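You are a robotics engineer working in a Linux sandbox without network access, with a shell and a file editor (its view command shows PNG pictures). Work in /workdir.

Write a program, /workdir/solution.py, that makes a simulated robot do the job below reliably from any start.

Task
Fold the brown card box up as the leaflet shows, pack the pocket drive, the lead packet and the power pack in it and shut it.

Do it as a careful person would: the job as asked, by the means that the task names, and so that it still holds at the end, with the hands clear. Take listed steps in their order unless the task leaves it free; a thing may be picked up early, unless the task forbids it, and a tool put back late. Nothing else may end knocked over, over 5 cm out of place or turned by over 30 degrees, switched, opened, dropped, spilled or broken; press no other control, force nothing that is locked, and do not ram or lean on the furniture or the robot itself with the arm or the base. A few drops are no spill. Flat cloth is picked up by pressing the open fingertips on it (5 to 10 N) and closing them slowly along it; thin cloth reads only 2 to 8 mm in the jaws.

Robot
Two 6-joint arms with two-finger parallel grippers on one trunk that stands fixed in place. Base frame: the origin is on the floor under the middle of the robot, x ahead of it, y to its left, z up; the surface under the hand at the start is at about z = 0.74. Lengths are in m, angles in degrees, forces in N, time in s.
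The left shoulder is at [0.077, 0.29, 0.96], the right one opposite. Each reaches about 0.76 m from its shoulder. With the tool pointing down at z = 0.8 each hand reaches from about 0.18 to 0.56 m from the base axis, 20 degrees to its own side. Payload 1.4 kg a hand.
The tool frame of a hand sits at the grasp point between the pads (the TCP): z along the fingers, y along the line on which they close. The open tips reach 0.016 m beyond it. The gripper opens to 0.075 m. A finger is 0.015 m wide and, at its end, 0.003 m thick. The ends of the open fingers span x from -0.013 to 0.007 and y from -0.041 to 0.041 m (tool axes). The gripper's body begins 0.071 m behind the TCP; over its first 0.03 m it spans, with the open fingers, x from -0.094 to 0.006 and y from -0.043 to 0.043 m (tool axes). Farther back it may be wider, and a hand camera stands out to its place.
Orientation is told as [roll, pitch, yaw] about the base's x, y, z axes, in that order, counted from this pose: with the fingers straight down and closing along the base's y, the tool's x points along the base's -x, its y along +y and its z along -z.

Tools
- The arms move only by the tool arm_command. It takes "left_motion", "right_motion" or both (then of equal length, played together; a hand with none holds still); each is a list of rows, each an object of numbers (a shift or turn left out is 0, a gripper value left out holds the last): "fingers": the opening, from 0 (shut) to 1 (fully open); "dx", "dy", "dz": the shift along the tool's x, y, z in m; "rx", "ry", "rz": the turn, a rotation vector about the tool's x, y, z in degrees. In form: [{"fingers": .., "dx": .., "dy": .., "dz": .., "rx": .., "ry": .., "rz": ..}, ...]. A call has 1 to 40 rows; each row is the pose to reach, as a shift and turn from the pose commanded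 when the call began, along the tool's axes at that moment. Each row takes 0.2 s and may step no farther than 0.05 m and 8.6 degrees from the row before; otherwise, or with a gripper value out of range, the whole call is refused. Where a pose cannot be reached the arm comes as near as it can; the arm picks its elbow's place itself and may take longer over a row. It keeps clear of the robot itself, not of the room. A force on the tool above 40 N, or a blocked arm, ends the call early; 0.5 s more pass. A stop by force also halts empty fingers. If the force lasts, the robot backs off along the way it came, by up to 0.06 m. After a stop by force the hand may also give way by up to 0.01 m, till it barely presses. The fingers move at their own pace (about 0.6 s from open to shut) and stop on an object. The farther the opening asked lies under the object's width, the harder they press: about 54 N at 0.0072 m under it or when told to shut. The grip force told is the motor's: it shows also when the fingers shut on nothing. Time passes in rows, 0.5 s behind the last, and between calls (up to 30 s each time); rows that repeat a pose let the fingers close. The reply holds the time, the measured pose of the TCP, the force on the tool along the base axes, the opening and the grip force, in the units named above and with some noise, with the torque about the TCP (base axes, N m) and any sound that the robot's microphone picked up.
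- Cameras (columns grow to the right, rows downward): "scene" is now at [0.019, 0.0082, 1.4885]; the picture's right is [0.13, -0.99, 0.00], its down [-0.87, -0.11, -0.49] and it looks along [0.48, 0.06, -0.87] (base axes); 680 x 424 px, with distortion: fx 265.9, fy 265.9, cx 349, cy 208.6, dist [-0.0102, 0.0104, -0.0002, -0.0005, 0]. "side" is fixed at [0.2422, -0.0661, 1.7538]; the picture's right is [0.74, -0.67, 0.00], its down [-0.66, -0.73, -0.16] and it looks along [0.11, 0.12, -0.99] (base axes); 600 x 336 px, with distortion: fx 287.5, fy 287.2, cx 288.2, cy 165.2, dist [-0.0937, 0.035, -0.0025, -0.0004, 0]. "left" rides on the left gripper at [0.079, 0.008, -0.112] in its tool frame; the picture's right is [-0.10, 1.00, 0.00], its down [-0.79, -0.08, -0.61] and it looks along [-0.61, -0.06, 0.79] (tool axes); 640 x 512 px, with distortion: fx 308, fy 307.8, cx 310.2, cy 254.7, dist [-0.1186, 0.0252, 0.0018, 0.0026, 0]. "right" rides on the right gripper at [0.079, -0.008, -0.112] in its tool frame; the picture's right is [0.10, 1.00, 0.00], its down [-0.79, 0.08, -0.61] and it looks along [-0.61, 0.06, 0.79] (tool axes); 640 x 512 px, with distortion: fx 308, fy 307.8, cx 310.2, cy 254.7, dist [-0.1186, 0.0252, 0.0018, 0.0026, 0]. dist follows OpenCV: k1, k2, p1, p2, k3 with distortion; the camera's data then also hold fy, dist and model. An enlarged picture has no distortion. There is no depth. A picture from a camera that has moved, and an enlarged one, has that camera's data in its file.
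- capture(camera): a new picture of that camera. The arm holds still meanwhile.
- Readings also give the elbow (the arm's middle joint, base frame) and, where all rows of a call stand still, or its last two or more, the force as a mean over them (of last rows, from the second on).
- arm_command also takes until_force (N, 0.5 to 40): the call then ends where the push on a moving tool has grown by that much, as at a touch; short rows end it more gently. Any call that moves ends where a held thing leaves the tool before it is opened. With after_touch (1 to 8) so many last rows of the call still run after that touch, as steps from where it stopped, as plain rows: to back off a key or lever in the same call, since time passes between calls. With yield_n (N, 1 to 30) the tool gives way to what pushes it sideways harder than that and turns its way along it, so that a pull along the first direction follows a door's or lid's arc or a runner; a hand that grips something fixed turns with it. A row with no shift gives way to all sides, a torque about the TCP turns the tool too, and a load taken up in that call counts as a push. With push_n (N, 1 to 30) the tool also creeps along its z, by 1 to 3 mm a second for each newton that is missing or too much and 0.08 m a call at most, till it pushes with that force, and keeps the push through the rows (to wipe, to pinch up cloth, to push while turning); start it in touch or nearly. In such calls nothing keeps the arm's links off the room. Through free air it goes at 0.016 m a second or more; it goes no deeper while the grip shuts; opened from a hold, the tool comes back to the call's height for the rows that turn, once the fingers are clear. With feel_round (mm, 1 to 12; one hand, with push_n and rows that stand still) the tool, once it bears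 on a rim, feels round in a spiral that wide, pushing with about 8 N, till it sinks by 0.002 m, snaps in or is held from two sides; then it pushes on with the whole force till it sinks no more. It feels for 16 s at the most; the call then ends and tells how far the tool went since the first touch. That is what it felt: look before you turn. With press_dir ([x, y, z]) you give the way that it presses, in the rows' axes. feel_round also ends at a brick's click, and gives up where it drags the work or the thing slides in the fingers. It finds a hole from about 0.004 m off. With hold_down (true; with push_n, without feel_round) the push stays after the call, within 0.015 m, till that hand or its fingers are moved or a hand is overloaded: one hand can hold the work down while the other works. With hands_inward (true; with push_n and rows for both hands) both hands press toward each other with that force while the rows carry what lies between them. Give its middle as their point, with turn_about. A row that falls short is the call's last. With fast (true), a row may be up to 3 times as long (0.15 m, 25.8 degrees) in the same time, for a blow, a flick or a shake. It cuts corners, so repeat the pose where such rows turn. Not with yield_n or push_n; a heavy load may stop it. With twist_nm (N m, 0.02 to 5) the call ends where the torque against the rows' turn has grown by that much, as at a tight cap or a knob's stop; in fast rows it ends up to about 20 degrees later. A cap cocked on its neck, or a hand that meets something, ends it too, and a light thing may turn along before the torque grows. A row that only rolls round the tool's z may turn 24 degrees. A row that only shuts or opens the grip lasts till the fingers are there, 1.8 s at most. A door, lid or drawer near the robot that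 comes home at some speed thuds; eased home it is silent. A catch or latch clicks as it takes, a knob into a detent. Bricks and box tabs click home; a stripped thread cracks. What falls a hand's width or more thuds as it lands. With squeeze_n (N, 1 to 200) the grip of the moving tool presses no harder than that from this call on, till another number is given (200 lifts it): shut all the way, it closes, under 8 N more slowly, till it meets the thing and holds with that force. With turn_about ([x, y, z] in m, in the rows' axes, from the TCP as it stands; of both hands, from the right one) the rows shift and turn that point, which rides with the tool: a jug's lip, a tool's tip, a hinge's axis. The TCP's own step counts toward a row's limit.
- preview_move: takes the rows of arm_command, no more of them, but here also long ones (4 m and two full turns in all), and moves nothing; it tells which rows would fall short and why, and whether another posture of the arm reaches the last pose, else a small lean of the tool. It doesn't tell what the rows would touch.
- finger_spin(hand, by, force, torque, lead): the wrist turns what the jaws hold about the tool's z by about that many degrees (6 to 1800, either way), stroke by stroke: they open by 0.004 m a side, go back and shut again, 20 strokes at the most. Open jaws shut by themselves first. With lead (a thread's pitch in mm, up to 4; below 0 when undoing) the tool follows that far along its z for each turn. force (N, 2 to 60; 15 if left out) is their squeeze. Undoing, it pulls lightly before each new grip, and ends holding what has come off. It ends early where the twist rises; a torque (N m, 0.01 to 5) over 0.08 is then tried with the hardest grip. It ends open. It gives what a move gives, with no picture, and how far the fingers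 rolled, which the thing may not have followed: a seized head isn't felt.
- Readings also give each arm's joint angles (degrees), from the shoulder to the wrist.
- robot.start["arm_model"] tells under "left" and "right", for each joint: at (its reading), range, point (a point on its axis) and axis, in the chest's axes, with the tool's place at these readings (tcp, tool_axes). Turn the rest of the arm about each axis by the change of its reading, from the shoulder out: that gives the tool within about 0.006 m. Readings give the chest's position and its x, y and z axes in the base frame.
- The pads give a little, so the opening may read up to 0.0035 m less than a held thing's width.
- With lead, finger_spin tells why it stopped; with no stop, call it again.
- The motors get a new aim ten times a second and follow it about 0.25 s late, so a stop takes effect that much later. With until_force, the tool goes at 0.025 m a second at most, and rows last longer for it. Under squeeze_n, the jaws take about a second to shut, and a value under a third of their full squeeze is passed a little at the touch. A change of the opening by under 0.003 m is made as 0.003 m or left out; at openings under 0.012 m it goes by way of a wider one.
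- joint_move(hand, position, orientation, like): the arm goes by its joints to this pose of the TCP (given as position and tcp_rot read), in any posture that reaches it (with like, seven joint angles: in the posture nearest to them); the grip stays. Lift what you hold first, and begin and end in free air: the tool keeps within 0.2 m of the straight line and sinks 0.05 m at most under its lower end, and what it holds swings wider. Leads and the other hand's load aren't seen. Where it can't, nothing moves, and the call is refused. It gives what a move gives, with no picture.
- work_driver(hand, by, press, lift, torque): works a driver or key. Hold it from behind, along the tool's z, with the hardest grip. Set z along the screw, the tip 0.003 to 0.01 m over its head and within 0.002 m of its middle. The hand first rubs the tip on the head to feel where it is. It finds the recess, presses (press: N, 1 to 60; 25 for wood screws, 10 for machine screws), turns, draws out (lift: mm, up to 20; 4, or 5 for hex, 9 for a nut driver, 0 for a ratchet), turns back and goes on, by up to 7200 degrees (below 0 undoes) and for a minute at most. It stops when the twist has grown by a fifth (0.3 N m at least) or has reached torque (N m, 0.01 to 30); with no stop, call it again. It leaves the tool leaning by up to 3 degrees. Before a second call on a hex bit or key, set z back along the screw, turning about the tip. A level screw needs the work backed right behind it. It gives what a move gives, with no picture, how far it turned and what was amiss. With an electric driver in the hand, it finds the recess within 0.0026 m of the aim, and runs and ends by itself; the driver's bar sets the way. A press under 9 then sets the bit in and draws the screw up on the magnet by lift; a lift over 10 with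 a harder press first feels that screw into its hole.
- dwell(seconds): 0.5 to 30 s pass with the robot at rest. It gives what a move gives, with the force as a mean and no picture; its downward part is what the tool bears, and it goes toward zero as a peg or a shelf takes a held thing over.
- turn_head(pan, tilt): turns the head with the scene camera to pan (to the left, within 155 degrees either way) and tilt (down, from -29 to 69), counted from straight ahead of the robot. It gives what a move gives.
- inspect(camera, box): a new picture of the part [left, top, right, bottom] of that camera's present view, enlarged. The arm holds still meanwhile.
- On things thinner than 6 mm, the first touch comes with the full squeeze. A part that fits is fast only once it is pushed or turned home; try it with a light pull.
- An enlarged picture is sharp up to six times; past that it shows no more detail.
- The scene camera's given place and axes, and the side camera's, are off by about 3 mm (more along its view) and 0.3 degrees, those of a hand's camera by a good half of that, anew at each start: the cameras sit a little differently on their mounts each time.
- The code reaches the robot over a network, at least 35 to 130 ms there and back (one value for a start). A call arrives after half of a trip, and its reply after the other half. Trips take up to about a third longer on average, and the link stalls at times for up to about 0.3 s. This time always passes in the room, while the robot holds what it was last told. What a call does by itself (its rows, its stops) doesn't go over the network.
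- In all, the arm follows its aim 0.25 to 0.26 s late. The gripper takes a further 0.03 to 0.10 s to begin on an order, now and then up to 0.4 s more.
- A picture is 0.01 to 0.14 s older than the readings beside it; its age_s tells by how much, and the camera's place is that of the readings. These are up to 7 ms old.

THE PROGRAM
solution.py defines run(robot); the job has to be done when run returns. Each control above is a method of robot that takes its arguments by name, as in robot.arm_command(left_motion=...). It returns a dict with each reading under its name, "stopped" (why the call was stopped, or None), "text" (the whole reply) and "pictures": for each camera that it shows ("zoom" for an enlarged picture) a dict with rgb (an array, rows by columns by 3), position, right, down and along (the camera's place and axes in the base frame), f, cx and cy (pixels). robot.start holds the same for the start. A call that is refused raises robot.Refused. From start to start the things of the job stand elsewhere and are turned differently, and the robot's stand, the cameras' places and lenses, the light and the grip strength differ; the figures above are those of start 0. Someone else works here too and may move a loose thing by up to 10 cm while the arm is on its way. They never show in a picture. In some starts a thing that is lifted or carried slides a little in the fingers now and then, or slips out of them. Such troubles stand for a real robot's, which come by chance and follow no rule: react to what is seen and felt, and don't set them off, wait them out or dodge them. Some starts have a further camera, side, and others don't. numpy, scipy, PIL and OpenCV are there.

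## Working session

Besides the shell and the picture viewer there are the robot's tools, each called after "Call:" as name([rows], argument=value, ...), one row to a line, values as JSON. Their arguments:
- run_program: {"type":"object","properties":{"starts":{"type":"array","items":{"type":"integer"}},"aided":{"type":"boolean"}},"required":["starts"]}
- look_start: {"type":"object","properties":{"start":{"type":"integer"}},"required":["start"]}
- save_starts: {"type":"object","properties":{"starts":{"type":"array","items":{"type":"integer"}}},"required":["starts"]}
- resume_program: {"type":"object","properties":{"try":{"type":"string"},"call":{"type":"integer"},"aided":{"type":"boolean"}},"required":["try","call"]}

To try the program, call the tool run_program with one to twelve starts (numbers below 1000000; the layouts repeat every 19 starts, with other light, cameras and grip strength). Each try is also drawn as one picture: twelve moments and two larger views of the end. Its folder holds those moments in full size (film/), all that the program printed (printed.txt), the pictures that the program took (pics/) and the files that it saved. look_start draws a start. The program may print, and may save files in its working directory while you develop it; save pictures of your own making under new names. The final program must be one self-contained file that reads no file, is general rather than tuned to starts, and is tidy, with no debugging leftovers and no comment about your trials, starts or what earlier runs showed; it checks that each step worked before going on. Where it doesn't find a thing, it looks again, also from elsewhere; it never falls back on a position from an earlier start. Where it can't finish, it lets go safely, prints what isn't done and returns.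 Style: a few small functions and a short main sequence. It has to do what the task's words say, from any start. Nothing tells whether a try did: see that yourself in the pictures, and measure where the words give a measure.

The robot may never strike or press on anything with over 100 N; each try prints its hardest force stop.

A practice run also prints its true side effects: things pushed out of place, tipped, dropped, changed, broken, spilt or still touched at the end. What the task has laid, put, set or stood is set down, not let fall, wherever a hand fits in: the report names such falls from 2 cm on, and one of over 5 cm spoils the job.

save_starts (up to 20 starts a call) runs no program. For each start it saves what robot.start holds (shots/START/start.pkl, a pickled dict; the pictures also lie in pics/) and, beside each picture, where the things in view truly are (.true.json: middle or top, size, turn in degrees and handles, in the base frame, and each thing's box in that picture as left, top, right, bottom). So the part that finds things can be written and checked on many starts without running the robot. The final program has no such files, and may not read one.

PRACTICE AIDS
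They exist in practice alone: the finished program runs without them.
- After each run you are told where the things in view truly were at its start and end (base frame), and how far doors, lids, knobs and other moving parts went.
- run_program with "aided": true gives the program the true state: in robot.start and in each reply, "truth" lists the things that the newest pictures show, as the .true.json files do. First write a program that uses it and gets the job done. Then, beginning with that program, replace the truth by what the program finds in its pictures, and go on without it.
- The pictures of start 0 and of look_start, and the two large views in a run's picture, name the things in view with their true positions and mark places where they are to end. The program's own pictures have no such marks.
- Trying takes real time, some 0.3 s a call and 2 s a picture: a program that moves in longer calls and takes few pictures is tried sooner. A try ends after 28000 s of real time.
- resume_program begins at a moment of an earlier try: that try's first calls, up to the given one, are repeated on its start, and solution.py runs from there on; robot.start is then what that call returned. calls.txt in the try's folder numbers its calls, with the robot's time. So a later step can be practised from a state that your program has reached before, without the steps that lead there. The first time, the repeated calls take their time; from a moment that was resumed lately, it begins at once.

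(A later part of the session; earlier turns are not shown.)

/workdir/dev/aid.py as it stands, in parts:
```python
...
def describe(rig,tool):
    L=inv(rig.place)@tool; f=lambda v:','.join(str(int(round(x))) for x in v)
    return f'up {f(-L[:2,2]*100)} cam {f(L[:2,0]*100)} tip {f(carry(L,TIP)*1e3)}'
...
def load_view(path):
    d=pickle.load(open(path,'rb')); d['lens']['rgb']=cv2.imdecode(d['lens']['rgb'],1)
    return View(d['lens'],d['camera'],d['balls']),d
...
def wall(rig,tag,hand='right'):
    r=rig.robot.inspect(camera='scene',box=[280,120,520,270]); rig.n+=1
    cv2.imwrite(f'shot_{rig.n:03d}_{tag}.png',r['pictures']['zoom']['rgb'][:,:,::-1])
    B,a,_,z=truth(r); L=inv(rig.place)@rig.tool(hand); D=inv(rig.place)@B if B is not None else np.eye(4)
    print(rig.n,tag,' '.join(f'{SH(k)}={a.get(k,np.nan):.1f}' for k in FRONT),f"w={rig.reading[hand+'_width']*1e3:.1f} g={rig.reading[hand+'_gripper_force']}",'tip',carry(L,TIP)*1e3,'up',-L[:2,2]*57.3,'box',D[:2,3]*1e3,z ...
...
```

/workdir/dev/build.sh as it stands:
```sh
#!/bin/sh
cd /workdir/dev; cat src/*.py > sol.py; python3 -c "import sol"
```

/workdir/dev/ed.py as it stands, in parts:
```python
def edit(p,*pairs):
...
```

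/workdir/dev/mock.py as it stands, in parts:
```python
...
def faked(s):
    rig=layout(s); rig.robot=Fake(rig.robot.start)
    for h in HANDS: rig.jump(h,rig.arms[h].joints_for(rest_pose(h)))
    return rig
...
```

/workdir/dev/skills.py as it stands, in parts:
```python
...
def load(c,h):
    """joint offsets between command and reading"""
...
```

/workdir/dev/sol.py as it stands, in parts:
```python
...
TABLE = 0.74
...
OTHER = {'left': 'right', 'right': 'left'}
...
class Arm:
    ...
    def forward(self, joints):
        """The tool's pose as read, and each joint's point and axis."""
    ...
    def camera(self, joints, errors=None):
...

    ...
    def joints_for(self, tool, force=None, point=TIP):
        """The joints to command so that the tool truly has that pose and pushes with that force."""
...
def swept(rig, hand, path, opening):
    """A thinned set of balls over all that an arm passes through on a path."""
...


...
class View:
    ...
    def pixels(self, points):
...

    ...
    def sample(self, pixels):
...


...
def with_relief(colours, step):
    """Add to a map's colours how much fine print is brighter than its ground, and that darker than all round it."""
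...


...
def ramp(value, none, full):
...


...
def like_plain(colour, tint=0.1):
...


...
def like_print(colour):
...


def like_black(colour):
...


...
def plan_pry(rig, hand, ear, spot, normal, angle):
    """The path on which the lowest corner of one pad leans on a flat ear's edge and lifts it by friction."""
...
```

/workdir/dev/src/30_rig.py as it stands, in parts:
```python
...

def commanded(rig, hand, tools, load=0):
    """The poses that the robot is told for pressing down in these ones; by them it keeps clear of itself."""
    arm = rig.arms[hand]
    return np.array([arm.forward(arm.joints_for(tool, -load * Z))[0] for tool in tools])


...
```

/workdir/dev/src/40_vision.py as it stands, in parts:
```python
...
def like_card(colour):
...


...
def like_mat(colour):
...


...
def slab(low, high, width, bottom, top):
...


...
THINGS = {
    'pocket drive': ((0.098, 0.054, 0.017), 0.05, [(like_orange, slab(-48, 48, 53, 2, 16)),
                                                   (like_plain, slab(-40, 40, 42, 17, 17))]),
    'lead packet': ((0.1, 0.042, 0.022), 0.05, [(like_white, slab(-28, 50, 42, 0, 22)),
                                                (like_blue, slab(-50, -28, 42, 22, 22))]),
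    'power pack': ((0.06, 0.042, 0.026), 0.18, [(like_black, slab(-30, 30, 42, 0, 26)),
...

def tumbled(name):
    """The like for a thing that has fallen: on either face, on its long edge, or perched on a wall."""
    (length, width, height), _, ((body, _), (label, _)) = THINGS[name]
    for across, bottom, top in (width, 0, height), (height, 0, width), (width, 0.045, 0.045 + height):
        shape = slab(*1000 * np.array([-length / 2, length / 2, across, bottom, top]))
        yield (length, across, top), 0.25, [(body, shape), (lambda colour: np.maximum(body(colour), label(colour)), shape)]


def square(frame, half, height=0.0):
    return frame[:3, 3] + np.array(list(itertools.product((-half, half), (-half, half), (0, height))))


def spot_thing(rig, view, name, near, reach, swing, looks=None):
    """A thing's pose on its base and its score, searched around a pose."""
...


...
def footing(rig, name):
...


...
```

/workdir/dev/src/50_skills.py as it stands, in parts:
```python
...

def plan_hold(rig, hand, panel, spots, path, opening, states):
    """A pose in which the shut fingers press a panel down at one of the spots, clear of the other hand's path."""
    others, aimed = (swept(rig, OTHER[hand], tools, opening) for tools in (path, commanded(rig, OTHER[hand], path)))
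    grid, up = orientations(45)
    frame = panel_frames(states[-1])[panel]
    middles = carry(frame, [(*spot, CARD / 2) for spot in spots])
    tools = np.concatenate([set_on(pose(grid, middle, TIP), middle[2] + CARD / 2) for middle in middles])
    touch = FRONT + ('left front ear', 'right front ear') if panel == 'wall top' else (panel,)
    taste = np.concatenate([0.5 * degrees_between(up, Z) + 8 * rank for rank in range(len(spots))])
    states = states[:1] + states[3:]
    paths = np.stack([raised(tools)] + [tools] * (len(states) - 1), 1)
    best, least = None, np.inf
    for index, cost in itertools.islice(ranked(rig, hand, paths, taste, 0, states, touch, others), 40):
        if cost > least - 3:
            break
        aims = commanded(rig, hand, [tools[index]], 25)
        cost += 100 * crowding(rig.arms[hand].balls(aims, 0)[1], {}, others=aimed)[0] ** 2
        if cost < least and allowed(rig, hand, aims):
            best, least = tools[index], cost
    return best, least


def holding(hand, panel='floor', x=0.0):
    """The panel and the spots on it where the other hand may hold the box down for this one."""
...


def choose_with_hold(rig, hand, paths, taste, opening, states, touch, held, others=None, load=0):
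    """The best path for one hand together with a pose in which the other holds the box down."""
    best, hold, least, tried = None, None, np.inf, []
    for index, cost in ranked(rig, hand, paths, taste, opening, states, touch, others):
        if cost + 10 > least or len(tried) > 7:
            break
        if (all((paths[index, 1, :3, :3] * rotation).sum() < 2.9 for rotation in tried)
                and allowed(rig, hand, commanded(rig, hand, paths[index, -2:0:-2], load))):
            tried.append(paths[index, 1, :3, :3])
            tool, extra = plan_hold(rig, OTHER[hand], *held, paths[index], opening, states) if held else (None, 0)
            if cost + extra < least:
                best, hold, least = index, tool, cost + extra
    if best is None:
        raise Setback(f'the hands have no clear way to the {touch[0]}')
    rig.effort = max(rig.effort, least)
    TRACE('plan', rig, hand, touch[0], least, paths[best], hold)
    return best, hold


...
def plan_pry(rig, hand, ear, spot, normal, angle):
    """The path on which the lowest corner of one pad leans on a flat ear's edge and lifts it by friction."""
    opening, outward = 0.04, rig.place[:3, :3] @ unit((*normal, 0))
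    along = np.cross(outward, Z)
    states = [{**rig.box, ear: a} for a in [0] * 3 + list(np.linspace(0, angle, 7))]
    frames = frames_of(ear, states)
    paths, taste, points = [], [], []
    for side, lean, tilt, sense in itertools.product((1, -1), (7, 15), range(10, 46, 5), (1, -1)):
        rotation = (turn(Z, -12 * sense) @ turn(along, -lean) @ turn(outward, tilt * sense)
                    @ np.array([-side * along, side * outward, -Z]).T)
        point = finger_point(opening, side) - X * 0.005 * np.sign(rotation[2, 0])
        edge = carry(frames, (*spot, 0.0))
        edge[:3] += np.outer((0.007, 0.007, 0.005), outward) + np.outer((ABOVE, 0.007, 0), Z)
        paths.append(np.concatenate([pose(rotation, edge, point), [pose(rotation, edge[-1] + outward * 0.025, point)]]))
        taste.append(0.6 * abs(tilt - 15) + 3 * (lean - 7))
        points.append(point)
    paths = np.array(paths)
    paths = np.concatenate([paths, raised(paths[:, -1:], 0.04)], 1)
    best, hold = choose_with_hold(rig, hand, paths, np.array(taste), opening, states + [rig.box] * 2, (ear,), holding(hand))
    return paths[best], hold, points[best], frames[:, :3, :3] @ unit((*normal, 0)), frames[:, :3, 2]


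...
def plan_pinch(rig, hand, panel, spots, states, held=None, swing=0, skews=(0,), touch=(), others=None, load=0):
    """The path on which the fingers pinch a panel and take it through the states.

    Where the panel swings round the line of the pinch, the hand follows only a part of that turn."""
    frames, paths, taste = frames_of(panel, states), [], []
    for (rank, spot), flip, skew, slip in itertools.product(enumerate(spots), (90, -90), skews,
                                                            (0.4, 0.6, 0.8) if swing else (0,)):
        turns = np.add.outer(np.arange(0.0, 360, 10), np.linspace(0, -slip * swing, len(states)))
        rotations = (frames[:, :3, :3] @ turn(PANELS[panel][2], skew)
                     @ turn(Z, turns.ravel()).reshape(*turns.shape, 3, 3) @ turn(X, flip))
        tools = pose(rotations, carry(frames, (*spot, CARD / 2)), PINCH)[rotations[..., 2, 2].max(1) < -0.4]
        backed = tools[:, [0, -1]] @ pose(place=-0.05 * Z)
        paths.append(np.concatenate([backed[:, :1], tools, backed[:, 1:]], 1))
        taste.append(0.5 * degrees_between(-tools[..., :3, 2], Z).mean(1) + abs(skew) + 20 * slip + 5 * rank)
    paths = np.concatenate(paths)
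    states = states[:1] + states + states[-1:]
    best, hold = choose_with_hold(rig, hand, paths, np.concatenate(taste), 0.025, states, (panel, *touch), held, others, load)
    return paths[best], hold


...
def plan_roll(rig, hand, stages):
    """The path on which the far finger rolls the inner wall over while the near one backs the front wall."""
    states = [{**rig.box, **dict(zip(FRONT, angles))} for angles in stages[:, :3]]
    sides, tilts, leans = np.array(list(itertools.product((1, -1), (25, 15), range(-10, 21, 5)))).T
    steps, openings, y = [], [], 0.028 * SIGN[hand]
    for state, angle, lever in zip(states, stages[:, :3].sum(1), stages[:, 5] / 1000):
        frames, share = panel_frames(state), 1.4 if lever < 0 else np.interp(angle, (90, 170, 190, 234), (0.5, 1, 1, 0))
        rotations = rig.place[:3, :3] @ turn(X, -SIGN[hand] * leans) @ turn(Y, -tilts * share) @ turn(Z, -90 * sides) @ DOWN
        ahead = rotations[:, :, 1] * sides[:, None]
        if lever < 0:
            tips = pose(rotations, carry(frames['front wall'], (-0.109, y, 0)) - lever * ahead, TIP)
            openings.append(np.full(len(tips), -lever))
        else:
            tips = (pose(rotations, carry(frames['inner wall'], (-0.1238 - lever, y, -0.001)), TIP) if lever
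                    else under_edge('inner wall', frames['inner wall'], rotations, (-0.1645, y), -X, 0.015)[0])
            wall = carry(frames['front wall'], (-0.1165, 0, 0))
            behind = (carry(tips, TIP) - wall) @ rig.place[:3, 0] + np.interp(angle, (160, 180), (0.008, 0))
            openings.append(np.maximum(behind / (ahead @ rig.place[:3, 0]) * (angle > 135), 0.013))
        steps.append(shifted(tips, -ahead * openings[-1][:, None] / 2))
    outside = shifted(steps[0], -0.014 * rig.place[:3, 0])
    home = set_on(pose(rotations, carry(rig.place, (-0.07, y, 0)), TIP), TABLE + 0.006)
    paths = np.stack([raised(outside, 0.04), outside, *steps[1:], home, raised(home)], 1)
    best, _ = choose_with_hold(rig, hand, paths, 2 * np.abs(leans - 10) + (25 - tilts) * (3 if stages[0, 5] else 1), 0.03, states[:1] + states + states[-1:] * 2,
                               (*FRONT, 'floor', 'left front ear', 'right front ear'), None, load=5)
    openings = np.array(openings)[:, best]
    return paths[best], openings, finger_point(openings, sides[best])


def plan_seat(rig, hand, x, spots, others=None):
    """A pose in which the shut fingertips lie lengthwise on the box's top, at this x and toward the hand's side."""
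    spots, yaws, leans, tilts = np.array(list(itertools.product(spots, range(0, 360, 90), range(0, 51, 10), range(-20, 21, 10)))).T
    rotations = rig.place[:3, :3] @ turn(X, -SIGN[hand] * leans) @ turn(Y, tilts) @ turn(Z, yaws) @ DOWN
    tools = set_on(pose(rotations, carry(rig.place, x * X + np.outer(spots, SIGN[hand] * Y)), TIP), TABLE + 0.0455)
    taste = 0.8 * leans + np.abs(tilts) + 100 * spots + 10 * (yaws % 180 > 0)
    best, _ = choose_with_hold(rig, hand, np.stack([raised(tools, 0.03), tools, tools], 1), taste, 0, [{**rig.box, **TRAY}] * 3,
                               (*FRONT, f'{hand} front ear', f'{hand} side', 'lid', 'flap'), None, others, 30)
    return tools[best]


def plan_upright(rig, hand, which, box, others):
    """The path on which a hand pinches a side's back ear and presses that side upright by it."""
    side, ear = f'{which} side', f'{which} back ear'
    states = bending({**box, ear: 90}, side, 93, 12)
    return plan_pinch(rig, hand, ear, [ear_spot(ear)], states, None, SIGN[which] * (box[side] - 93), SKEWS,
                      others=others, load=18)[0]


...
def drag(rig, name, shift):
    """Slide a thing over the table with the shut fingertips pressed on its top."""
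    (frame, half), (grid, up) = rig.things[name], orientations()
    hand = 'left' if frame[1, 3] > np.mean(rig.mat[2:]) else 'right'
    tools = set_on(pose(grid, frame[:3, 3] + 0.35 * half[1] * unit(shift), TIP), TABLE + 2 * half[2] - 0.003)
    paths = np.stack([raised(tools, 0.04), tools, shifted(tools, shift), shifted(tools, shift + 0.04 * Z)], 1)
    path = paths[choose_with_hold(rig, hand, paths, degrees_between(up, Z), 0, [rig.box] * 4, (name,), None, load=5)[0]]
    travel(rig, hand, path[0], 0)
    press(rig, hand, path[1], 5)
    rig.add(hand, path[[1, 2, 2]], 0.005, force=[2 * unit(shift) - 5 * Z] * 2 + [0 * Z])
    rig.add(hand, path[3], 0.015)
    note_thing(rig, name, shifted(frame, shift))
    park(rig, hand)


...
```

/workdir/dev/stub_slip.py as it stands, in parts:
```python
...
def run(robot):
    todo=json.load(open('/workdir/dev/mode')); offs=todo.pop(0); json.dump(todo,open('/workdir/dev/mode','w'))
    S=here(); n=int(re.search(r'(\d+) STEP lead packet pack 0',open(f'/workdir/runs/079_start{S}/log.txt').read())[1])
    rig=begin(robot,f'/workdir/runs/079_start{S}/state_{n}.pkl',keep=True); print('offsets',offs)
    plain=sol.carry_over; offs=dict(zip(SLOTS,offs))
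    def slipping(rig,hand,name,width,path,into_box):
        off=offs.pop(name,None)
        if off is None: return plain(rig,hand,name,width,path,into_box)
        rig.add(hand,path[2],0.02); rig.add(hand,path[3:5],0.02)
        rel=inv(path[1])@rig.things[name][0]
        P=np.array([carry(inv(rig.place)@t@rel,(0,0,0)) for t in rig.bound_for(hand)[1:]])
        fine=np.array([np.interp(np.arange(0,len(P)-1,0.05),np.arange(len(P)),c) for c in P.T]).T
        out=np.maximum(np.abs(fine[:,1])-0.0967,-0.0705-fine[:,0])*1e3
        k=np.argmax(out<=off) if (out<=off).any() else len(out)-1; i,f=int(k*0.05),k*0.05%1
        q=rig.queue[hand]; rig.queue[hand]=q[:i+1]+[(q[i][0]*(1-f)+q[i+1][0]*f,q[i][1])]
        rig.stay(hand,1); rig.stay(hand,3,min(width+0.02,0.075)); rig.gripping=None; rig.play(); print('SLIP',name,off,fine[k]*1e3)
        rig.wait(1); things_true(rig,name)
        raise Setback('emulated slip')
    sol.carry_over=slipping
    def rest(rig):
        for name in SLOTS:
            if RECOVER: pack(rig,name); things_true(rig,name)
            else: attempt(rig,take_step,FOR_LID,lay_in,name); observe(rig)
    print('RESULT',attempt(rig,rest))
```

Call:
resume_program(try="079_start66", call=293, aided=true)

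```text
start 66: the program ran to its end; ended at 1126 s after 169 calls; force stops 0; side effects: none; picture: runs/088_start66/film.png
truly, at the start (base frame, m): brown card box middle [0.342, -0.055, 0.741], turned -105.0 degrees; pocket drive middle [0.334, -0.317, 0.748], turned -153.0 degrees; brown card box inside top [0.344, -0.055, 0.743], turned -105.0 degrees; lead packet middle [0.471, -0.325, 0.751], turned 11.0 degrees; power pack middle [0.466, 0.149, 0.753], turned -114.0 degrees; brown card box left front ear middle [0.279, 0.085, 0.741], turned to -0.0 degrees (shut 90.0, open 0.0); brown card box front wall middle [0.25, -0.03, 0.741], turned to -0.0 degrees (shut 90.0, open 0.0); brown card box wall top middle [0.226, -0.023, 0.741], turned to -0.0 degrees (shut 90.0, open 0.0); brown card box inner wall middle [0.202, -0.017, 0.741], turned to 0.0 degrees (shut 90.0, open 0.0); brown card box left side middle [0.374, 0.059, 0.741], turned to 0.0 degrees (shut 90.0, open 0.0); brown card box right back ear middle [0.403, -0.194, 0.741], turned to 0.0 degrees (shut 90.0, open 0.0); brown card box right side middle [0.311, -0.169, 0.741], turned to 0.0 degrees (shut 90.0, open 0.0); brown card box right lid wing middle [0.496, -0.209, 0.741], turned to 0.0 degrees (shut 90.0, open 0.0); brown card box right front ear middle [0.217, -0.143, 0.741], turned to -0.0 degrees (shut 90.0, open 0.0); blue usb plug middle [0.2, 0.228, 0.744], turned -90.0 degrees; blue usb lead middle [0.355, 0.215, 0.743]
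truly, at the end (base frame, m): brown card box middle [0.383, -0.102, 0.741], turned -42.0 degrees; pocket drive middle [0.425, -0.13, 0.751], turned -132.0 degrees; brown card box inside top [0.384, -0.101, 0.743], turned -42.0 degrees; lead packet middle [0.345, -0.058, 0.754], turned 48.0 degrees; power pack middle [0.381, -0.096, 0.756], turned -126.0 degrees; brown card box wall top middle [0.336, -0.155, 0.785], turned to 89.0 degrees (shut 90.0, open 0.0); usb hub middle [0.273, 0.4, 0.764], turned -90.0 degrees; red usb lead middle [0.355, 0.257, 0.743]; brown card box front wall middle [0.333, -0.158, 0.763], turned to 89.3 degrees (shut 90.0, open 0.0); blue usb lead middle [0.355, 0.215, 0.743]; brown card box inner wall middle [0.338, -0.152, 0.764], turned to 90.1 degrees (shut 90.0, open 0.0); red usb plug middle [0.2, 0.27, 0.744], turned -90.0 degrees; drive bank middle [0.412, 0.4, 0.785], turned -90.0 degrees; blue usb plug middle [0.2, 0.228, 0.744], turned -90.0 degrees; brown card box left lid wing middle [0.415, 0.073, 0.827], turned to 87.7 degrees (shut 90.0, open 0.0); brown card box left front ear middle [0.284, -0.109, 0.763], turned to 89.5 degrees (shut 90.0, open 0.0)
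truly, parts that move: brown card box left front ear turns from 90 (shut) to 0 (open) degrees: -0 at the start, -0 to 89.5 on the way, 89.5 at the end; brown card box front wall turns from 90 (shut) to 0 (open) degrees: -0 at the start, -0 to 89.3 on the way, 89.3 at the end; brown card box wall top turns from 90 (shut) to 0 (open) degrees: -0 at the start, -0 to 89 on the way, 89 at the end; brown card box inner wall turns from 90 (shut) to 0 (open) degrees: 0 at the start, 0 to 90.1 on the way, 90.1 at the end; brown card box left side turns from 90 (shut) to 0 (open) degrees: 0 at the start, 0 to 89 on the way, 89 at the end; brown card box right back ear turns from 90 (shut) to 0 (open) degrees: 0 at the start, 0 to 85.8 on the way, 85.8 at the end; brown card box right side turns from 90 (shut) to 0 (open) degrees: 0 at the start, 0 to 90.1 on the way, 90.1 at the end; brown card box right lid wing turns from 90 (shut) to 0 (open) degrees: 0 at the start, 0 to 88.7 on the way, 88.6 at the end
```

```bash
cd /workdir; for r in 087 088; do echo == $r; grep -v "SEEN\|^grip\|plan \|STEP" runs/${r}_start66/log.txt | cut -c1-110; done
```

```text
== 087
offsets [0, 0, 0]
  thing lead packet True 0.27 [ 570.6 -339.5] 0
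  look lp 0.46 [-1.  1.] 2
  look lp 0.45 [-1.  0.] 0
SLIP lead packet 0 [ 15.5 -96.1  69.3]
   TRUE lead packet [ 10.7 -79.1  24. ] yaw 0 tilt 90
fallen [0.  1.  3.4 0.7] [ 16.2 -77.2   0. ] -179.8
fallen [0.  3.7 1.2 1.9] [ 15.2 -59.2   0. ] 6.2
Setback: emulated slip
  thing lead packet True 0.76 [ 441.2 -127.3] -126
  look lp 0.86 [-1.6 -1.2] 0
  look lp 0.77 [ 0.6 -0.8] 0
  look lp 0.54 [ 4.9 -1. ] 2
  thing lead packet True 0.64 [354.7 -54.5] 44
   TRUE lead packet [ 4.1 55.5 14. ] yaw -1 tilt 180
  thing pocket drive True 0.14 [ 448.6 -339.5] -2
  look pd 0.16 [ 1. -1.] 4
  look pd 0.15 [-1.  0.] 0
SLIP pocket drive 0 [  9.  -96.4  66.7]
   TRUE pocket drive [  5.6 -31.7  11. ] yaw -180 tilt 180
fallen [0.1 3.1 1.2 1.5] [ 12.3 -29.7   0. ] -179.8
Setback: emulated slip
  thing pocket drive True 0.86 [ 418.  -110.7] 48
  look pd 0.88 [2.2 2. ] 0
  look pd 0.86 [-0.7  0.7] 0
  look pd 0.76 [-2.2 -0.6] -0
  thing pocket drive True 0.86 [ 428.5 -126.5] -134
   TRUE pocket drive [  1.1 -50.4  11. ] yaw -180 tilt 180
  thing power pack True 0.36 [299.6 150.5] -2
  look pp 0.38 [2.  0.1] -0
  look pp 0.38 [-0.1  2. ] 4
stop stopped in row 10 (right hand): the held thing left the tool; the commanded pose is now the measured one 
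SLIP power pack 0 [ 9.9 96.6 70.2]
   TRUE power pack [118.  216.4  13. ] yaw 94 tilt 0
fallen [0.  0.8 0.6 0.7] [44.2 95.5  0. ] 173.9
Setback: emulated slip
  thing power pack True 0.00 [ 308.9 -106.5] -28
  thing power pack True 0.40 [307.5 136.5] -38
  look pp 0.42 [ 0.6 -0.8] -4
  look pp 0.38 [-0.7  0.7] 2
  look pp 0.03 [-2.7  1.6] 0
  thing power pack True 0.32 [384.4 -91. ] 48
   TRUE power pack [-1.6  7.2 16. ] yaw 1 tilt 0
RESULT True
== 088
offsets [-20, -12, 14]
  thing lead packet True 0.27 [ 570.6 -339.5] 0
  look lp 0.47 [-1.  0.] 0
  look lp 0.47 [-1.  0.] 0
SLIP lead packet -20 [ 18.1 -76.7  69.7]
   TRUE lead packet [ 11.6 -60.8  24. ] yaw 0 tilt 90
fallen [0.  1.1 3.5 0.7] [ 18.2 -59.4   0. ] -179.8
fallen [0.  3.7 1.2 1.9] [ 16.6 -40.6   0. ] -175.8
Setback: emulated slip
  thing lead packet True 0.78 [ 428.4 -114.8] -130
  look lp 0.85 [-0.9 -2.1] 2
  look lp 0.78 [-0.2 -1.4] 0
  look lp 0.54 [ 1.4 -0.1] 0
  thing lead packet True 0.63 [353.  -54.3] 44
   TRUE lead packet [ 2.4 55.9 14. ] yaw 0 tilt 180
  thing pocket drive True 0.14 [ 448.6 -339.5] -2
  look pd 0.16 [ 1. -1.] 4
  look pd 0.15 [-1.  0.] -2
SLIP pocket drive -12 [  9.4 -84.5  66.9]
   TRUE pocket drive [  6.  -64.6  30. ] yaw -180 tilt 90
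fallen [0.2 0.5 3.1 0.4] [ 13.6 -63.6   0. ] -179.7
fallen [0.2 3.6 1.1 2. ] [ 10.3 -46.1   0. ] -167.7
Setback: emulated slip
  thing pocket drive True 0.85 [ 427.2 -122.4] 60
  look pd 0.85 [1.7 1. ] -0
  look pd 0.75 [-0.1  2.2] 2
  look pd 0.72 [-2.2 -0.6] -2
  thing pocket drive True 0.87 [ 430.4 -125.6] -132
   TRUE pocket drive [  2.6 -51.1  11. ] yaw -180 tilt 180
  thing power pack True 0.36 [299.6 150.5] -2
  look pp 0.39 [2.  0.1] -0
  look pp 0.38 [-0.  1.] 2
SLIP power pack 14 [  8.7 110.1  70. ]
   TRUE power pack [-32.2 139.7  21. ] yaw -195 tilt 90
fallen [0.2 1.2 1.3 1.1] [-23.4 139.    0. ] 162.0
fallen [0.  1.3 1.1 1.4] [-19.9 168.4   0. ] -14.0
fallen [0.  1.8 1.  1.7] [-15.9 170.    0. ] -16.0
Setback: emulated slip
  thing power pack True 0.41 [246.4   0.4] 32
  look pp 0.52 [2.8 0.6] -2
  look pp 0.21 [1.  1.7] -4
  look pp 0.08 [-1.1 20.6] 10
  thing power pack True 0.45 [384.7 -91.3] 52
   TRUE power pack [-1.5  3.9 16. ] yaw -174 tilt 180
RESULT True
```

```bash
cd /workdir && python3 - <<'E'
import sys,glob; sys.path.insert(0,'dev')
from aid import *
out=[]
for f in sorted(glob.glob('runs/088_start66/view_04[2-6]*.pkl')):
    v,d=load_view(f)
    if d['name']=='scene' or v.camera[2,3]<0.97 or v.camera[2,3]>1.05 or v.camera[2,2]>-0.8: continue
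    near=d['things']['power pack'][0][:3,3]; step=0.001; ax=np.arange(-130,130)*step
    g=np.stack(np.meshgrid(ax+near[0],ax+near[1],TABLE),-1)[:,:,0]
    c=with_relief(v.sample(v.pixels(g)),step)
    rgb=cv2.remap(v.lens['rgb'][:,:,::-1].copy(),v.pixels(g).astype(np.float32),None,1)
    gray=lambda m:cv2.cvtColor((np.nan_to_num(m)*255).astype(np.uint8),cv2.COLOR_GRAY2BGR)
    out.append(np.hstack([rgb,gray(like_black(c)),gray(like_print(c)),gray(like_plain(c,0.22)*ramp(c[...,0],-0.7,-1.2))])); print(f,v.camera[2,3],np.nanpercentile(c[...,0],[1,3,10,50]))
cv2.imwrite('/tmp/a.png',np.vstack(out))
E
```

```text
runs/088_start66/view_0421.pkl 1.0224107679002081 [-1.4 -1.3 -1.1 -0.4]
runs/088_start66/view_0426.pkl 1.0224350500273218 [-1.1 -1.1 -1.  -0.1]
runs/088_start66/view_0430.pkl 1.0224956245847325 [-1.  -1.  -0.9 -0.1]
```

View /tmp/a.png

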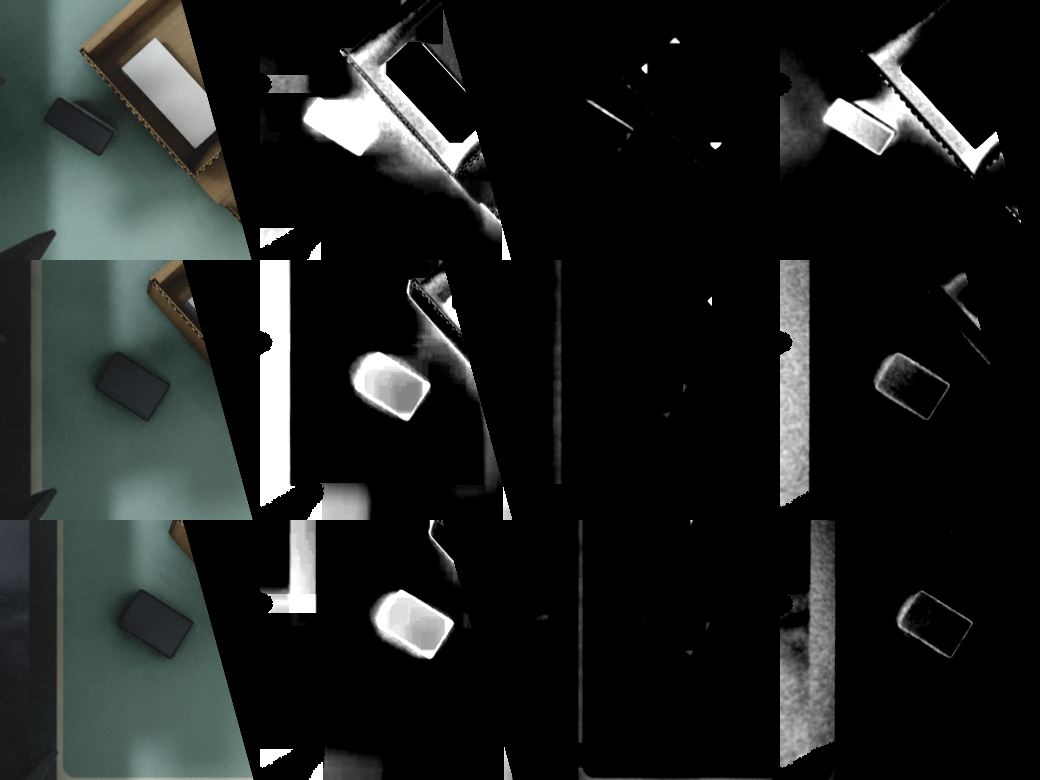

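```bash
cd /workdir && python3 - <<'E'
import sys; sys.path.insert(0,'dev'); from ed import edit
edit('40_vision.py',
(("def tumbled(name):","def square("),'''def tumbled(name):
    """The like for a thing that has fallen: on either face, on its long edge, or perched on a wall."""
    (length, width, height), _, ((body, _), (label, _)) = THINGS[name]

    def either(colour):
        return np.maximum(body(colour), label(colour)) * (1 - like_mat(colour)) * (1 - like_card(colour))

    for across, bottom, top in (width, 0, height), (height, 0, width), (width, 0.045, 0.045 + height):
        shape = slab(*1000 * np.array([-length / 2, length / 2, across, bottom, top]))
        yield (length, across, top), 0.25, [(body, shape), (either, shape)]


'''))
E
sh dev/build.sh; cat > /tmp/f.py <<'E'
import sys,glob,types; sys.path.insert(0,'/workdir/dev')
from aid import *
for run in sys.argv[1:]:
  for f in sorted(glob.glob(f'/workdir/runs/{run}_*/view_*.pkl')):
    v,d=load_view(f)
    if d['name']=='scene' or v.camera[2,3]<0.99 or v.camera[2,3]>1.05 or v.camera[2,2]>-0.8: continue
    ray=v.camera[:3,:3]@(0,-0.13,0.25); spot=v.camera[:3,3]+ray
    name=min(d['things'],key=lambda n:np.linalg.norm((d['things'][n][0][:3,3]-spot)[:2]))
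    if np.linalg.norm((d['things'][name][0][:3,3]-spot)[:2])>0.003: continue
    rig=types.SimpleNamespace(things=d['things'],looks=dict(THINGS))
    r=[(spot_thing(rig,v,name,footing(rig,name),0.13,180,l),l) for l in (THINGS[name],*tumbled(name))]
    print(f[14:],name,np.array([s/l[1] for (_,s),l in r]),[t['tilt'] for t in d['truth'] or [] if t['name']==name])
E
python3 /tmp/f.py 085 086 087 088
```

```text
085_start66/view_0311.pkl lead packet [0.  1.  3.3 0.6] [90]
085_start66/view_0316.pkl lead packet [0.  3.4 1.2 1.6] []
085_start66/view_0366.pkl pocket drive [1.1 0.2 0.5 0.8] [1]
086_start66/view_0311.pkl lead packet [0.  3.3 1.3 1.5] [180]
086_start66/view_0361.pkl pocket drive [0.1 3.2 1.  1.6] []
086_start66/view_0384.pkl pocket drive [0.3 3.3 0.9 1.6] [180]
087_start66/view_0311.pkl lead packet [0.  1.  3.4 0.7] [90]
087_start66/view_0316.pkl lead packet [0.  3.7 1.2 1.9] [180]
087_start66/view_0366.pkl pocket drive [0.1 3.1 1.2 1.5] [180]
087_start66/view_0417.pkl power pack [0.  0.4 0.5 0.3] [0]
088_start66/view_0311.pkl lead packet [0.  1.1 3.5 0.7] [90]
088_start66/view_0316.pkl lead packet [0.  3.7 1.2 1.9] [180]
088_start66/view_0366.pkl pocket drive [0.2 0.6 3.1 0.4] [90]
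088_start66/view_0371.pkl pocket drive [0.2 3.6 1.1 2. ] [180]
088_start66/view_0421.pkl power pack [0.2 1.2 1.6 0.7] [90]
088_start66/view_0426.pkl power pack [0.  1.3 1.1 0.5] [180]
088_start66/view_0430.pkl power pack [0.  2.  1.  1.4] [180]
```

```bash
cd /workdir && python3 - <<'E'
import sys; sys.path.insert(0,'dev'); from ed import edit
edit('40_vision.py',
(("def tumbled(name):","def square("),'''def tumbled(name):
    """The like for a thing that has fallen: label down, on its long edge, or perched on a wall."""
    (length, width, height), least, parts = THINGS[name]

    def body(colour):
        return parts[0][0](colour) * (1 - like_mat(colour)) * (1 - like_card(colour))

    for across, top in (width, height), (height, width):
        yield (length, across, top), 0.4, [(body, slab(*1000 * np.array([-length / 2, length / 2, across, 0, top])))]
    yield (length, width, height + 0.045), 1.3 * least, [(likeness, shape + 0.045 * Z) for likeness, shape in parts]


'''))
E
sh dev/build.sh; python3 /tmp/f.py 085 086 087 088
```

```text
085_start66/view_0311.pkl lead packet [0.  1.3 2.3 0. ] [90]
085_start66/view_0316.pkl lead packet [0.  2.3 1.4 0. ] []
085_start66/view_0366.pkl pocket drive [1.1 0.4 0.7 3.2] [1]
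086_start66/view_0311.pkl lead packet [0.  2.3 1.4 0. ] [180]
086_start66/view_0361.pkl pocket drive [0.1 2.3 1.3 0.1] []
086_start66/view_0384.pkl pocket drive [0.3 2.3 1.2 0.1] [180]
087_start66/view_0311.pkl lead packet [0.  1.3 2.3 0. ] [90]
087_start66/view_0316.pkl lead packet [0.  2.4 1.4 0. ] [180]
087_start66/view_0366.pkl pocket drive [0.1 2.2 1.3 0. ] [180]
087_start66/view_0417.pkl power pack [0.  0.6 0.8 0. ] [0]
088_start66/view_0311.pkl lead packet [0.  1.3 2.3 0. ] [90]
088_start66/view_0316.pkl lead packet [0.  2.4 1.4 0. ] [180]
088_start66/view_0366.pkl pocket drive [0.2 0.9 2.2 0. ] [90]
088_start66/view_0371.pkl pocket drive [0.2 2.4 1.3 0. ] [180]
088_start66/view_0421.pkl power pack [0.2 1.4 1.8 0.1] [90]
088_start66/view_0426.pkl power pack [0.  1.8 1.3 0. ] [180]
088_start66/view_0430.pkl power pack [0.  1.9 1.3 0. ] [180]
```

```bash
cd /workdir && cat dev/mock.py | head -60; cat dev/whole.py
```

```text
"""offline planning checks"""
import sys; sys.path.insert(0,'/workdir/dev')
from aid import *
import json
def layout(s):
    st=pickle.load(open(f'/workdir/shots/{s}/start.pkl','rb')); t=json.load(open(f'/workdir/shots/{s}/pics/000_scene.true.json')); t=t if isinstance(t,list) else t['things']
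    rig=Rig(type('R',(),{'start':st})); place,_,rig.things,_=truth({'truth':t}); rig.box=flat_box(place)
    C=card_corners(rig.box); fence_mat(rig,C[...,0].min(),max(C[...,0].max()+0.01,0.64),place[1,3]-0.255,place[1,3]+0.255)
    return rig
def attempt(f,*a,**k):
    try: return f'{f(*a,**k)[0]:4.0f}'
    except Setback: return '   -'
def blame(rig,hand,path,opening,states,touch=()):
    """worst obstacle at each step of a path"""
    slack,balls=rig.arms[hand].balls(path,opening); out=[]
    margin=np.r_[np.clip(0.002-(hand_balls(0)[:,2]-TIP[2])*0.16,0,0.02),[0.025]*6]
    for k in range(len(path)):
        blocks={**rig.fixtures,**rig.things,**panel_blocks(states[min(k,len(states)-1)])}; w=(-9,)
        for n,b in blocks.items():
            d=1-(block_distance(balls[k,:,:3],b)-balls[k,:,3])/margin
            if n in touch: d[:FINGER_BALLS]=0
            elif n=='table' or n in PANELS and abs(b[0][2,3]-TABLE)<CARD: d[:FINGER_BALLS]-=0.003/margin[:FINGER_BALLS]
            if d.max()>w[0]: w=(d.max(),SH(str(n)),d.argmax()-FINGER_BALLS)
        out.append(f'{w[0]:.1f}:{w[1]}#{w[2]}' if w[0]>0 else '.')
    return f'slack {slack.min():.0f} '+' '.join(out)
class Fake:
    """a robot that goes exactly where it is told; counts time"""
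    class Refused(Exception): pass
    def __init__(s,start):
        s.start=start; s.t=0; s.T={h:pose(Rotation.from_euler('xyz',start[f'{h}_tcp_rot'],degrees=True).as_matrix()@DOWN,start[f'{h}_position']) for h in HANDS}; s.w={h:.075 for h in HANDS}; s.log=[]
    def reply(s):
        r={'text':'','stopped':None,'t':s.t}
        for h in HANDS: r[f'{h}_position']=s.T[h][:3,3]; r[f'{h}_tcp_rot']=Rotation.from_matrix(s.T[h][:3,:3]@DOWN).as_euler('xyz',degrees=True); r[f'{h}_width']=s.w[h]; r[f'{h}_contact_force']=[0,0,0]
        return r
    def dwell(s,seconds): s.t+=seconds+.6; return s.reply()
    def joint_move(s,hand,position,orientation,**k):
        s.T[hand]=pose(Rotation.from_euler('xyz',orientation,degrees=True).as_matrix()@DOWN,position); s.t+=1; return s.reply()
    def arm_command(s,**k):
        ns=set()
        for h in HANDS:
            rows=k.get(f'{h}_motion')
            if rows is None: continue
            ns.add(len(rows)); P=np.eye(4)
            for r in rows:
                Q=twist([r['dx'],r['dy'],r['dz'],*np.radians([r['rx'],r['ry'],r['rz']])]); m=mismatch(Q,P); P=Q
                assert np.linalg.norm(m[:3])<=.05 and np.degrees(np.linalg.norm(m[3:]))<=8.6 and 0<=r['fingers']<=1,m
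            s.T[h]=s.T[h]@P; s.w[h]=rows[-1]['fingers']*.075
        assert len(ns)==1 and 0<min(ns)<=40,ns
        s.t+=.2*min(ns)+.6; return s.reply()
def faked(s):
    rig=layout(s); rig.robot=Fake(rig.robot.start)
    for h in HANDS: rig.jump(h,rig.arms[h].joints_for(rest_pose(h)))
    return rig
def canon(cx,cy,yaw=0,**ang):
    rig=faked(0); rig.box={**flat_box(flat_pose(cx,cy,yaw)),**ang}; fence_mat(rig,cx-0.17,max(cx+0.3,0.64),cy-0.255,cy+0.255)
    for n,(u,v) in {'pocket drive':(-0.02,-0.25),'lead packet':(0.12,-0.25),'power pack':(0.05,0.25)}.items():
        rig.things[n]=flat_pose(cx+u,cy+v,0,TABLE+rig.things[n][1][2]),rig.things[n][1]
    rig.robot.t=0; sol.TRACE=trace
    return rig
def go(f,rig,*a,**k):
import sys; sys.path.insert(0,'/workdir/dev')
from mock import *
import io,contextlib
REST={('pry_ear',HANDLE):15,('crease_side','right side'):23,('crease_front','front wall'):20,('crease_top','wall top'):33,('crease_back','back wall'):16,('raise_back','back wall'):38}
def whole(s,verbose=False):
    rig=faked(s); out=[]; t0=time.time()
    rig.mat=MATS.get(s,rig.mat); fence_mat(rig,*rig.mat)
    def tr(*a):
        if a[0]=='plan' and not isinstance(a[1],Rehearsal):
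            out.append(f'{a[2][0]}:{SH(a[3])}={a[4]:.0f}')
            if verbose: trace(*a)
        if a[0]=='route' and a[2]>0.7: out.append(f'!{a[1][0]}{a[2]:.1f}')
        if a[0]=='bring': out.append(f'>[{a[2][0]:.0f},{a[2][1]:.0f},{a[3]:.0f}]#{a[1]}')
    sol.TRACE=tr; sol.observe=lambda *a:1; sol.find_things=lambda *a:1; sol.look_down=lambda *a:np.eye(4); sol.TRAY=TRAY; sol.holds=lambda *a:True
    def step(rig,wish,action,crease,*angle):
        plain(rig,wish,action,crease,*angle)
        if not angle: return
        angle=angle[0]
        rig.box={**rig.box,crease:REST.get((action.__name__,crease),0.62*(angle-10))}
        if action is roll_front: rig.box.update({**EARS,'left side':89.5,'right side':89.5,**TRAY})
        if action is crease_top: rig.box['front wall']=15
        if action is shut_lid: rig.box.update({'lid':90,'back wall':90})
    def att(rig,action,*a):
        try: action(rig,*a); return True
        except Setback as e:
            if action is move_thing and len(a[1])>1: out.append('(noroom)'); return False
            raise
    def fol(rig,hand,path,forces,points=TIP,openings=None,stride=3):
        rig.add(hand,path,0.008,openings); rig.play()
    sol.follow=fol; sol.seat_tabs=lambda rig,hand,grip,seat:(travel(rig,OTHER[hand],raised(seat,0.03),0),rig.add(OTHER[hand],seat),rig.play(),True)[-1]; sol.take_step=step; sol.attempt=att
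    try:
        make_room(rig); work_through(rig,TRAY_STEPS); work_through(rig,LID_STEPS)
        for n in SLOTS: pack(rig,n)
        work_through(rig,SHUT_STEPS); res='OK'
    except Setback as e: res='FAIL '+str(e)
    print(s,res,np.array(rig.mat)*1e3,f'sim {rig.robot.t:.0f} cpu {time.time()-t0:.0f}',' '.join(out),flush=True)
    return rig
plain=sol.take_step
try: MATS=pickle.load(open('/workdir/dev/mats.pkl','rb'))
except Exception: MATS={}
if __name__=='__main__':
    for s in map(int,sys.argv[1].split(',')): whole(s,len(sys.argv)>2)
    import resource; print('rss',resource.getrusage(resource.RUSAGE_SELF).ru_maxrss/1e3)
```

```bash
cd /workdir && sed -n 60,90p dev/mock.py; cat > /tmp/p.py <<'E'
import sys,re,glob; sys.path.insert(0,'/workdir/dev')
from mock import *
def gaps(rig,a,b,oa):
    A=swept(rig,'left',a,oa); B=swept(rig,'right',b,0)
    D=np.linalg.norm(A[:,None,:3]-B[None,:,:3],axis=-1)-A[:,3,None]-B[:,3]; i,j=np.unravel_index(D.argmin(),D.shape)
    return f'{D.min()*1e3:.0f} (z {A[i,2]:.2f} r {A[i,3]*1e3:.0f}/{B[j,3]*1e3:.0f})'
for f in sorted(glob.glob('/workdir/runs/07[49]_*/log.txt')):
    n=re.search(r'(\d+) STEP left back ear pry_ear 0',open(f).read())[1]
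    rig=faked(0); rig.__dict__.update(pickle.load(open(f.replace('log.txt',f'state_{n}.pkl'),'rb')))
    path,hold,point,outward,upward=plan_pry(rig,'left',HANDLE,(0.111,0.1328),(0.46,0.89),65)
    L,R=rig.arms['left'],rig.arms['right']
    cmd=np.array([L.forward(L.joints_for(t,-7.5*o,point))[0] for t,o in zip(path[3:10],outward[3:])])
    h=R.forward(R.joints_for(hold,3.75*outward[3]-22*Z))[0]
    print(f[14:25],'true',gaps(rig,path,hold,0.04),'cmd',gaps(rig,cmd,h,0.04),'last',gaps(rig,cmd[-1],h,0.04))
E
python3 /tmp/p.py
```

```text
def go(f,rig,*a,**k):
    t=rig.robot.t; t0=time.time()
    try: f(rig,*a,**k); print(f'      sim {rig.robot.t-t:.0f}s cpu {time.time()-t0:.1f}')
    except Setback as e: print('  SETBACK',e)
EARS={f'{h} {e} ear':90 for h in HANDS for e in('front','back')}
def cost(f,rig,*a,**k):
    """planning only"""
    class Done(Exception): pass
    def tr(*x):
        if x[0]=='plan': raise Done(x[4],x)
    sol.TRACE=tr
    try: f(rig,*a,**k); return '  ok'
    except Done as e: return f'{e.args[0]:4.0f}'
    except Setback: return '   -'
def posed(cx,cy,yaw,far=0.65,**ang):
    rig=canon(cx,cy,yaw,**ang); rig.things={}; rig.fixtures['leaflet']=between((max(far,card_corners(rig.box)[...,0].max()+.01),-1,0),(2,1,1.2)); del rig.fixtures['poster']; return rig
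def restored(path,s=0):
    """a faked robot in a saved state"""
    rig=faked(s%19); robot=rig.robot; d=pickle.load(open(path,'rb'))
    for k in ('arms','box','mat','things','fixtures','head','packed'): setattr(rig,k,d[k])
    for h in HANDS: rig.jump(h,rig.arms[h].joints_for(rest_pose(h)))
    sol.TRACE=trace; sol.observe=lambda *a:1; robot.t=0
    return rig

074_start47 true 48 (z 0.87 r 15/46) cmd 30 (z 0.88 r 15/46) last 30 (z 0.88 r 15/46)
074_start48 true 55 (z 0.87 r 15/46) cmd 31 (z 0.88 r 21/21) last 30 (z 0.88 r 15/46)
074_start49 true 32 (z 0.88 r 21/21) cmd 16 (z 0.86 r 21/21) last 25 (z 0.89 r 21/21)
074_start50 true 56 (z 0.93 r 46/46) cmd 46 (z 0.83 r 12/15) last 46 (z 0.83 r 12/15)
074_start51 true 62 (z 0.88 r 21/21) cmd 61 (z 0.88 r 21/21) last 61 (z 0.89 r 21/21)
074_start52 true 35 (z 0.89 r 21/21) cmd 29 (z 0.87 r 21/21) last 30 (z 0.89 r 21/21)
074_start53 true 56 (z 0.86 r 15/46) cmd 41 (z 0.86 r 15/46) last 41 (z 0.86 r 15/46)
074_start54 true 56 (z 0.87 r 15/46) cmd 37 (z 0.88 r 15/46) last 37 (z 0.88 r 15/46)
074_start55 true 39 (z 0.88 r 21/21) cmd 23 (z 0.87 r 21/21) last 24 (z 0.89 r 21/21)
074_start56 true 48 (z 0.87 r 15/46) cmd 28 (z 0.88 r 15/46) last 28 (z 0.88 r 15/46)
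074_start58 true 38 (z 0.87 r 15/46) cmd 20 (z 0.89 r 15/46) last 18 (z 0.88 r 15/46)
079_start60 true 45 (z 0.87 r 11/21) cmd 32 (z 0.86 r 15/21) last 32 (z 0.86 r 15/21)
079_start61 true 39 (z 0.87 r 15/46) cmd 11 (z 0.89 r 15/46) last 7 (z 0.89 r 15/46)
079_start62 true 55 (z 0.87 r 15/46) cmd 33 (z 0.88 r 15/46) last 33 (z 0.88 r 15/46)
079_start63 true 37 (z 0.87 r 15/46) cmd 15 (z 0.88 r 15/46) last 15 (z 0.88 r 15/46)
079_start64 true 32 (z 0.87 r 21/21) cmd 15 (z 0.86 r 21/21) last 22 (z 0.89 r 21/21)
079_start65 true 38 (z 0.87 r 15/46) cmd 26 (z 0.87 r 15/46) last 22 (z 0.88 r 15/46)
079_start66 true 48 (z 0.87 r 15/46) cmd 30 (z 0.88 r 15/46) last 30 (z 0.88 r 15/46)
079_start67 true 54 (z 0.87 r 15/46) cmd 32 (z 0.88 r 21/21) last 29 (z 0.88 r 15/46)
079_start68 true 32 (z 0.88 r 21/21) cmd 16 (z 0.86 r 21/21) last 26 (z 0.89 r 21/21)
079_start69 true 57 (z 0.86 r 15/46) cmd 45 (z 0.83 r 12/15) last 45 (z 0.83 r 12/15)
```

```bash
cd /workdir && cat >> /tmp/p.py <<'E'
    print('     ',describe(rig,path[3]),'|',describe(rig,hold))
E
python3 /tmp/p.py > /tmp/before.txt; python3 - <<'E'
import sys; sys.path.insert(0,'dev'); from ed import edit
edit('30_rig.py',
("""def commanded(rig, hand, tools, load=0):
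    \"\"\"The poses that the robot is told for pressing down in these ones; by them it keeps clear of itself.\"\"\"""",
"""def commanded(rig, hand, tools, force):
    \"\"\"The poses that the robot is told for pushing in these ones; by them it keeps clear of itself.\"\"\""""),
("arm.joints_for(tool, -load * Z)","arm.joints_for(tool, force)"))
edit('50_skills.py',
("def plan_hold(rig, hand, panel, spots, path, opening, states):","def plan_hold(rig, hand, panel, spots, path, opening, states, push):"),
("commanded(rig, OTHER[hand], path))","commanded(rig, OTHER[hand], path, push))"),
("commanded(rig, hand, [tools[index]], 25)","commanded(rig, hand, [tools[index]], -25 * Z)"),
("held, others=None, load=0):\n    \"\"\"The best","held, others=None, push=None):\n    \"\"\"The best"),
("paths[index, -2:0:-2], load)","paths[index, -2:0:-2], push)"),
("paths[index], opening, states) if held","paths[index], opening, states, push) if held"),
("(ear,), holding(hand))","(ear,), holding(hand), push=-7.5 * outward)"),
("others=None, load=0):\n    \"\"\"The path on which the fingers pinch","others=None, push=None):\n    \"\"\"The path on which the fingers pinch"),
("held, others, load)","held, others, push)"),
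("None, load=5)\n    openings","None, push=-5 * Z)\n    openings"),
("None, others, 30)","None, others, -30 * Z)"),
("others=others, load=18)","others=others, push=-18 * Z)"),
("None, load=5)[0]]","None, push=-5 * Z)[0]]"))
E
grep -n "load" dev/src/*.py; sh dev/build.sh; python3 /tmp/p.py > /tmp/after.txt; diff /tmp/before.txt /tmp/after.txt
```

```text
21,22c21,22
< 074_start58 true 38 (z 0.87 r 15/46) cmd 20 (z 0.89 r 15/46) last 18 (z 0.88 r 15/46)
<       up -22,18 cam -94,22 tip 110,113,4 | up 0,0 cam -87,49 tip 0,0,2
---
> 074_start58 true 38 (z 0.88 r 21/46) cmd 26 (z 0.88 r 21/46) last 26 (z 0.89 r 21/46)
>       up -22,18 cam -94,22 tip 110,113,4 | up 0,0 cam 87,-49 tip 0,0,2
25,26c25,26
< 079_start61 true 39 (z 0.87 r 15/46) cmd 11 (z 0.89 r 15/46) last 7 (z 0.89 r 15/46)
<       up -38,22 cam -89,19 tip 110,113,5 | up 0,0 cam -83,55 tip 0,0,2
---
> 079_start61 true 63 (z 0.87 r 15/46) cmd 35 (z 0.87 r 15/46) last 35 (z 0.89 r 15/46)
>       up -38,22 cam -89,19 tip 110,113,5 | up -16,-8 cam -83,56 tip 0,0,3
29,34c29,34
< 079_start63 true 37 (z 0.87 r 15/46) cmd 15 (z 0.88 r 15/46) last 15 (z 0.88 r 15/46)
<       up -22,18 cam -94,22 tip 110,113,4 | up 0,0 cam -88,48 tip 0,0,2
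< 079_start64 true 32 (z 0.87 r 21/21) cmd 15 (z 0.86 r 21/21) last 22 (z 0.89 r 21/21)
<       up -22,18 cam -94,22 tip 110,113,4 | up 0,0 cam -16,99 tip 0,0,2
< 079_start65 true 38 (z 0.87 r 15/46) cmd 26 (z 0.87 r 15/46) last 22 (z 0.88 r 15/46)
<       up -22,18 cam -94,22 tip 110,113,4 | up 0,0 cam -86,50 tip 0,0,2
---
> 079_start63 true 38 (z 0.88 r 21/46) cmd 22 (z 0.89 r 21/46) last 22 (z 0.89 r 21/46)
>       up -22,18 cam -94,22 tip 110,113,4 | up 0,0 cam 88,-48 tip 0,0,2
> 079_start64 true 44 (z 0.89 r 21/21) cmd 30 (z 0.86 r 21/21) last 30 (z 0.89 r 21/21)
>       up -22,18 cam -94,22 tip 110,113,4 | up 0,0 cam -49,87 tip 0,0,2
> 079_start65 true 38 (z 0.88 r 21/46) cmd 27 (z 0.89 r 21/46) last 26 (z 0.89 r 21/46)
>       up -22,18 cam -94,22 tip 110,113,4 | up 0,0 cam 86,-50 tip 0,0,2
39,40c39,40
< 079_start68 true 32 (z 0.88 r 21/21) cmd 16 (z 0.86 r 21/21) last 26 (z 0.89 r 21/21)
<       up -22,18 cam -94,22 tip 110,113,4 | up 0,0 cam -19,98 tip 0,0,2
---
> 079_start68 true 49 (z 0.88 r 21/21) cmd 29 (z 0.86 r 21/21) last 30 (z 0.89 r 21/21)
>       up -22,18 cam -94,22 tip 110,113,4 | up 0,0 cam -51,86 tip 0,0,2
```

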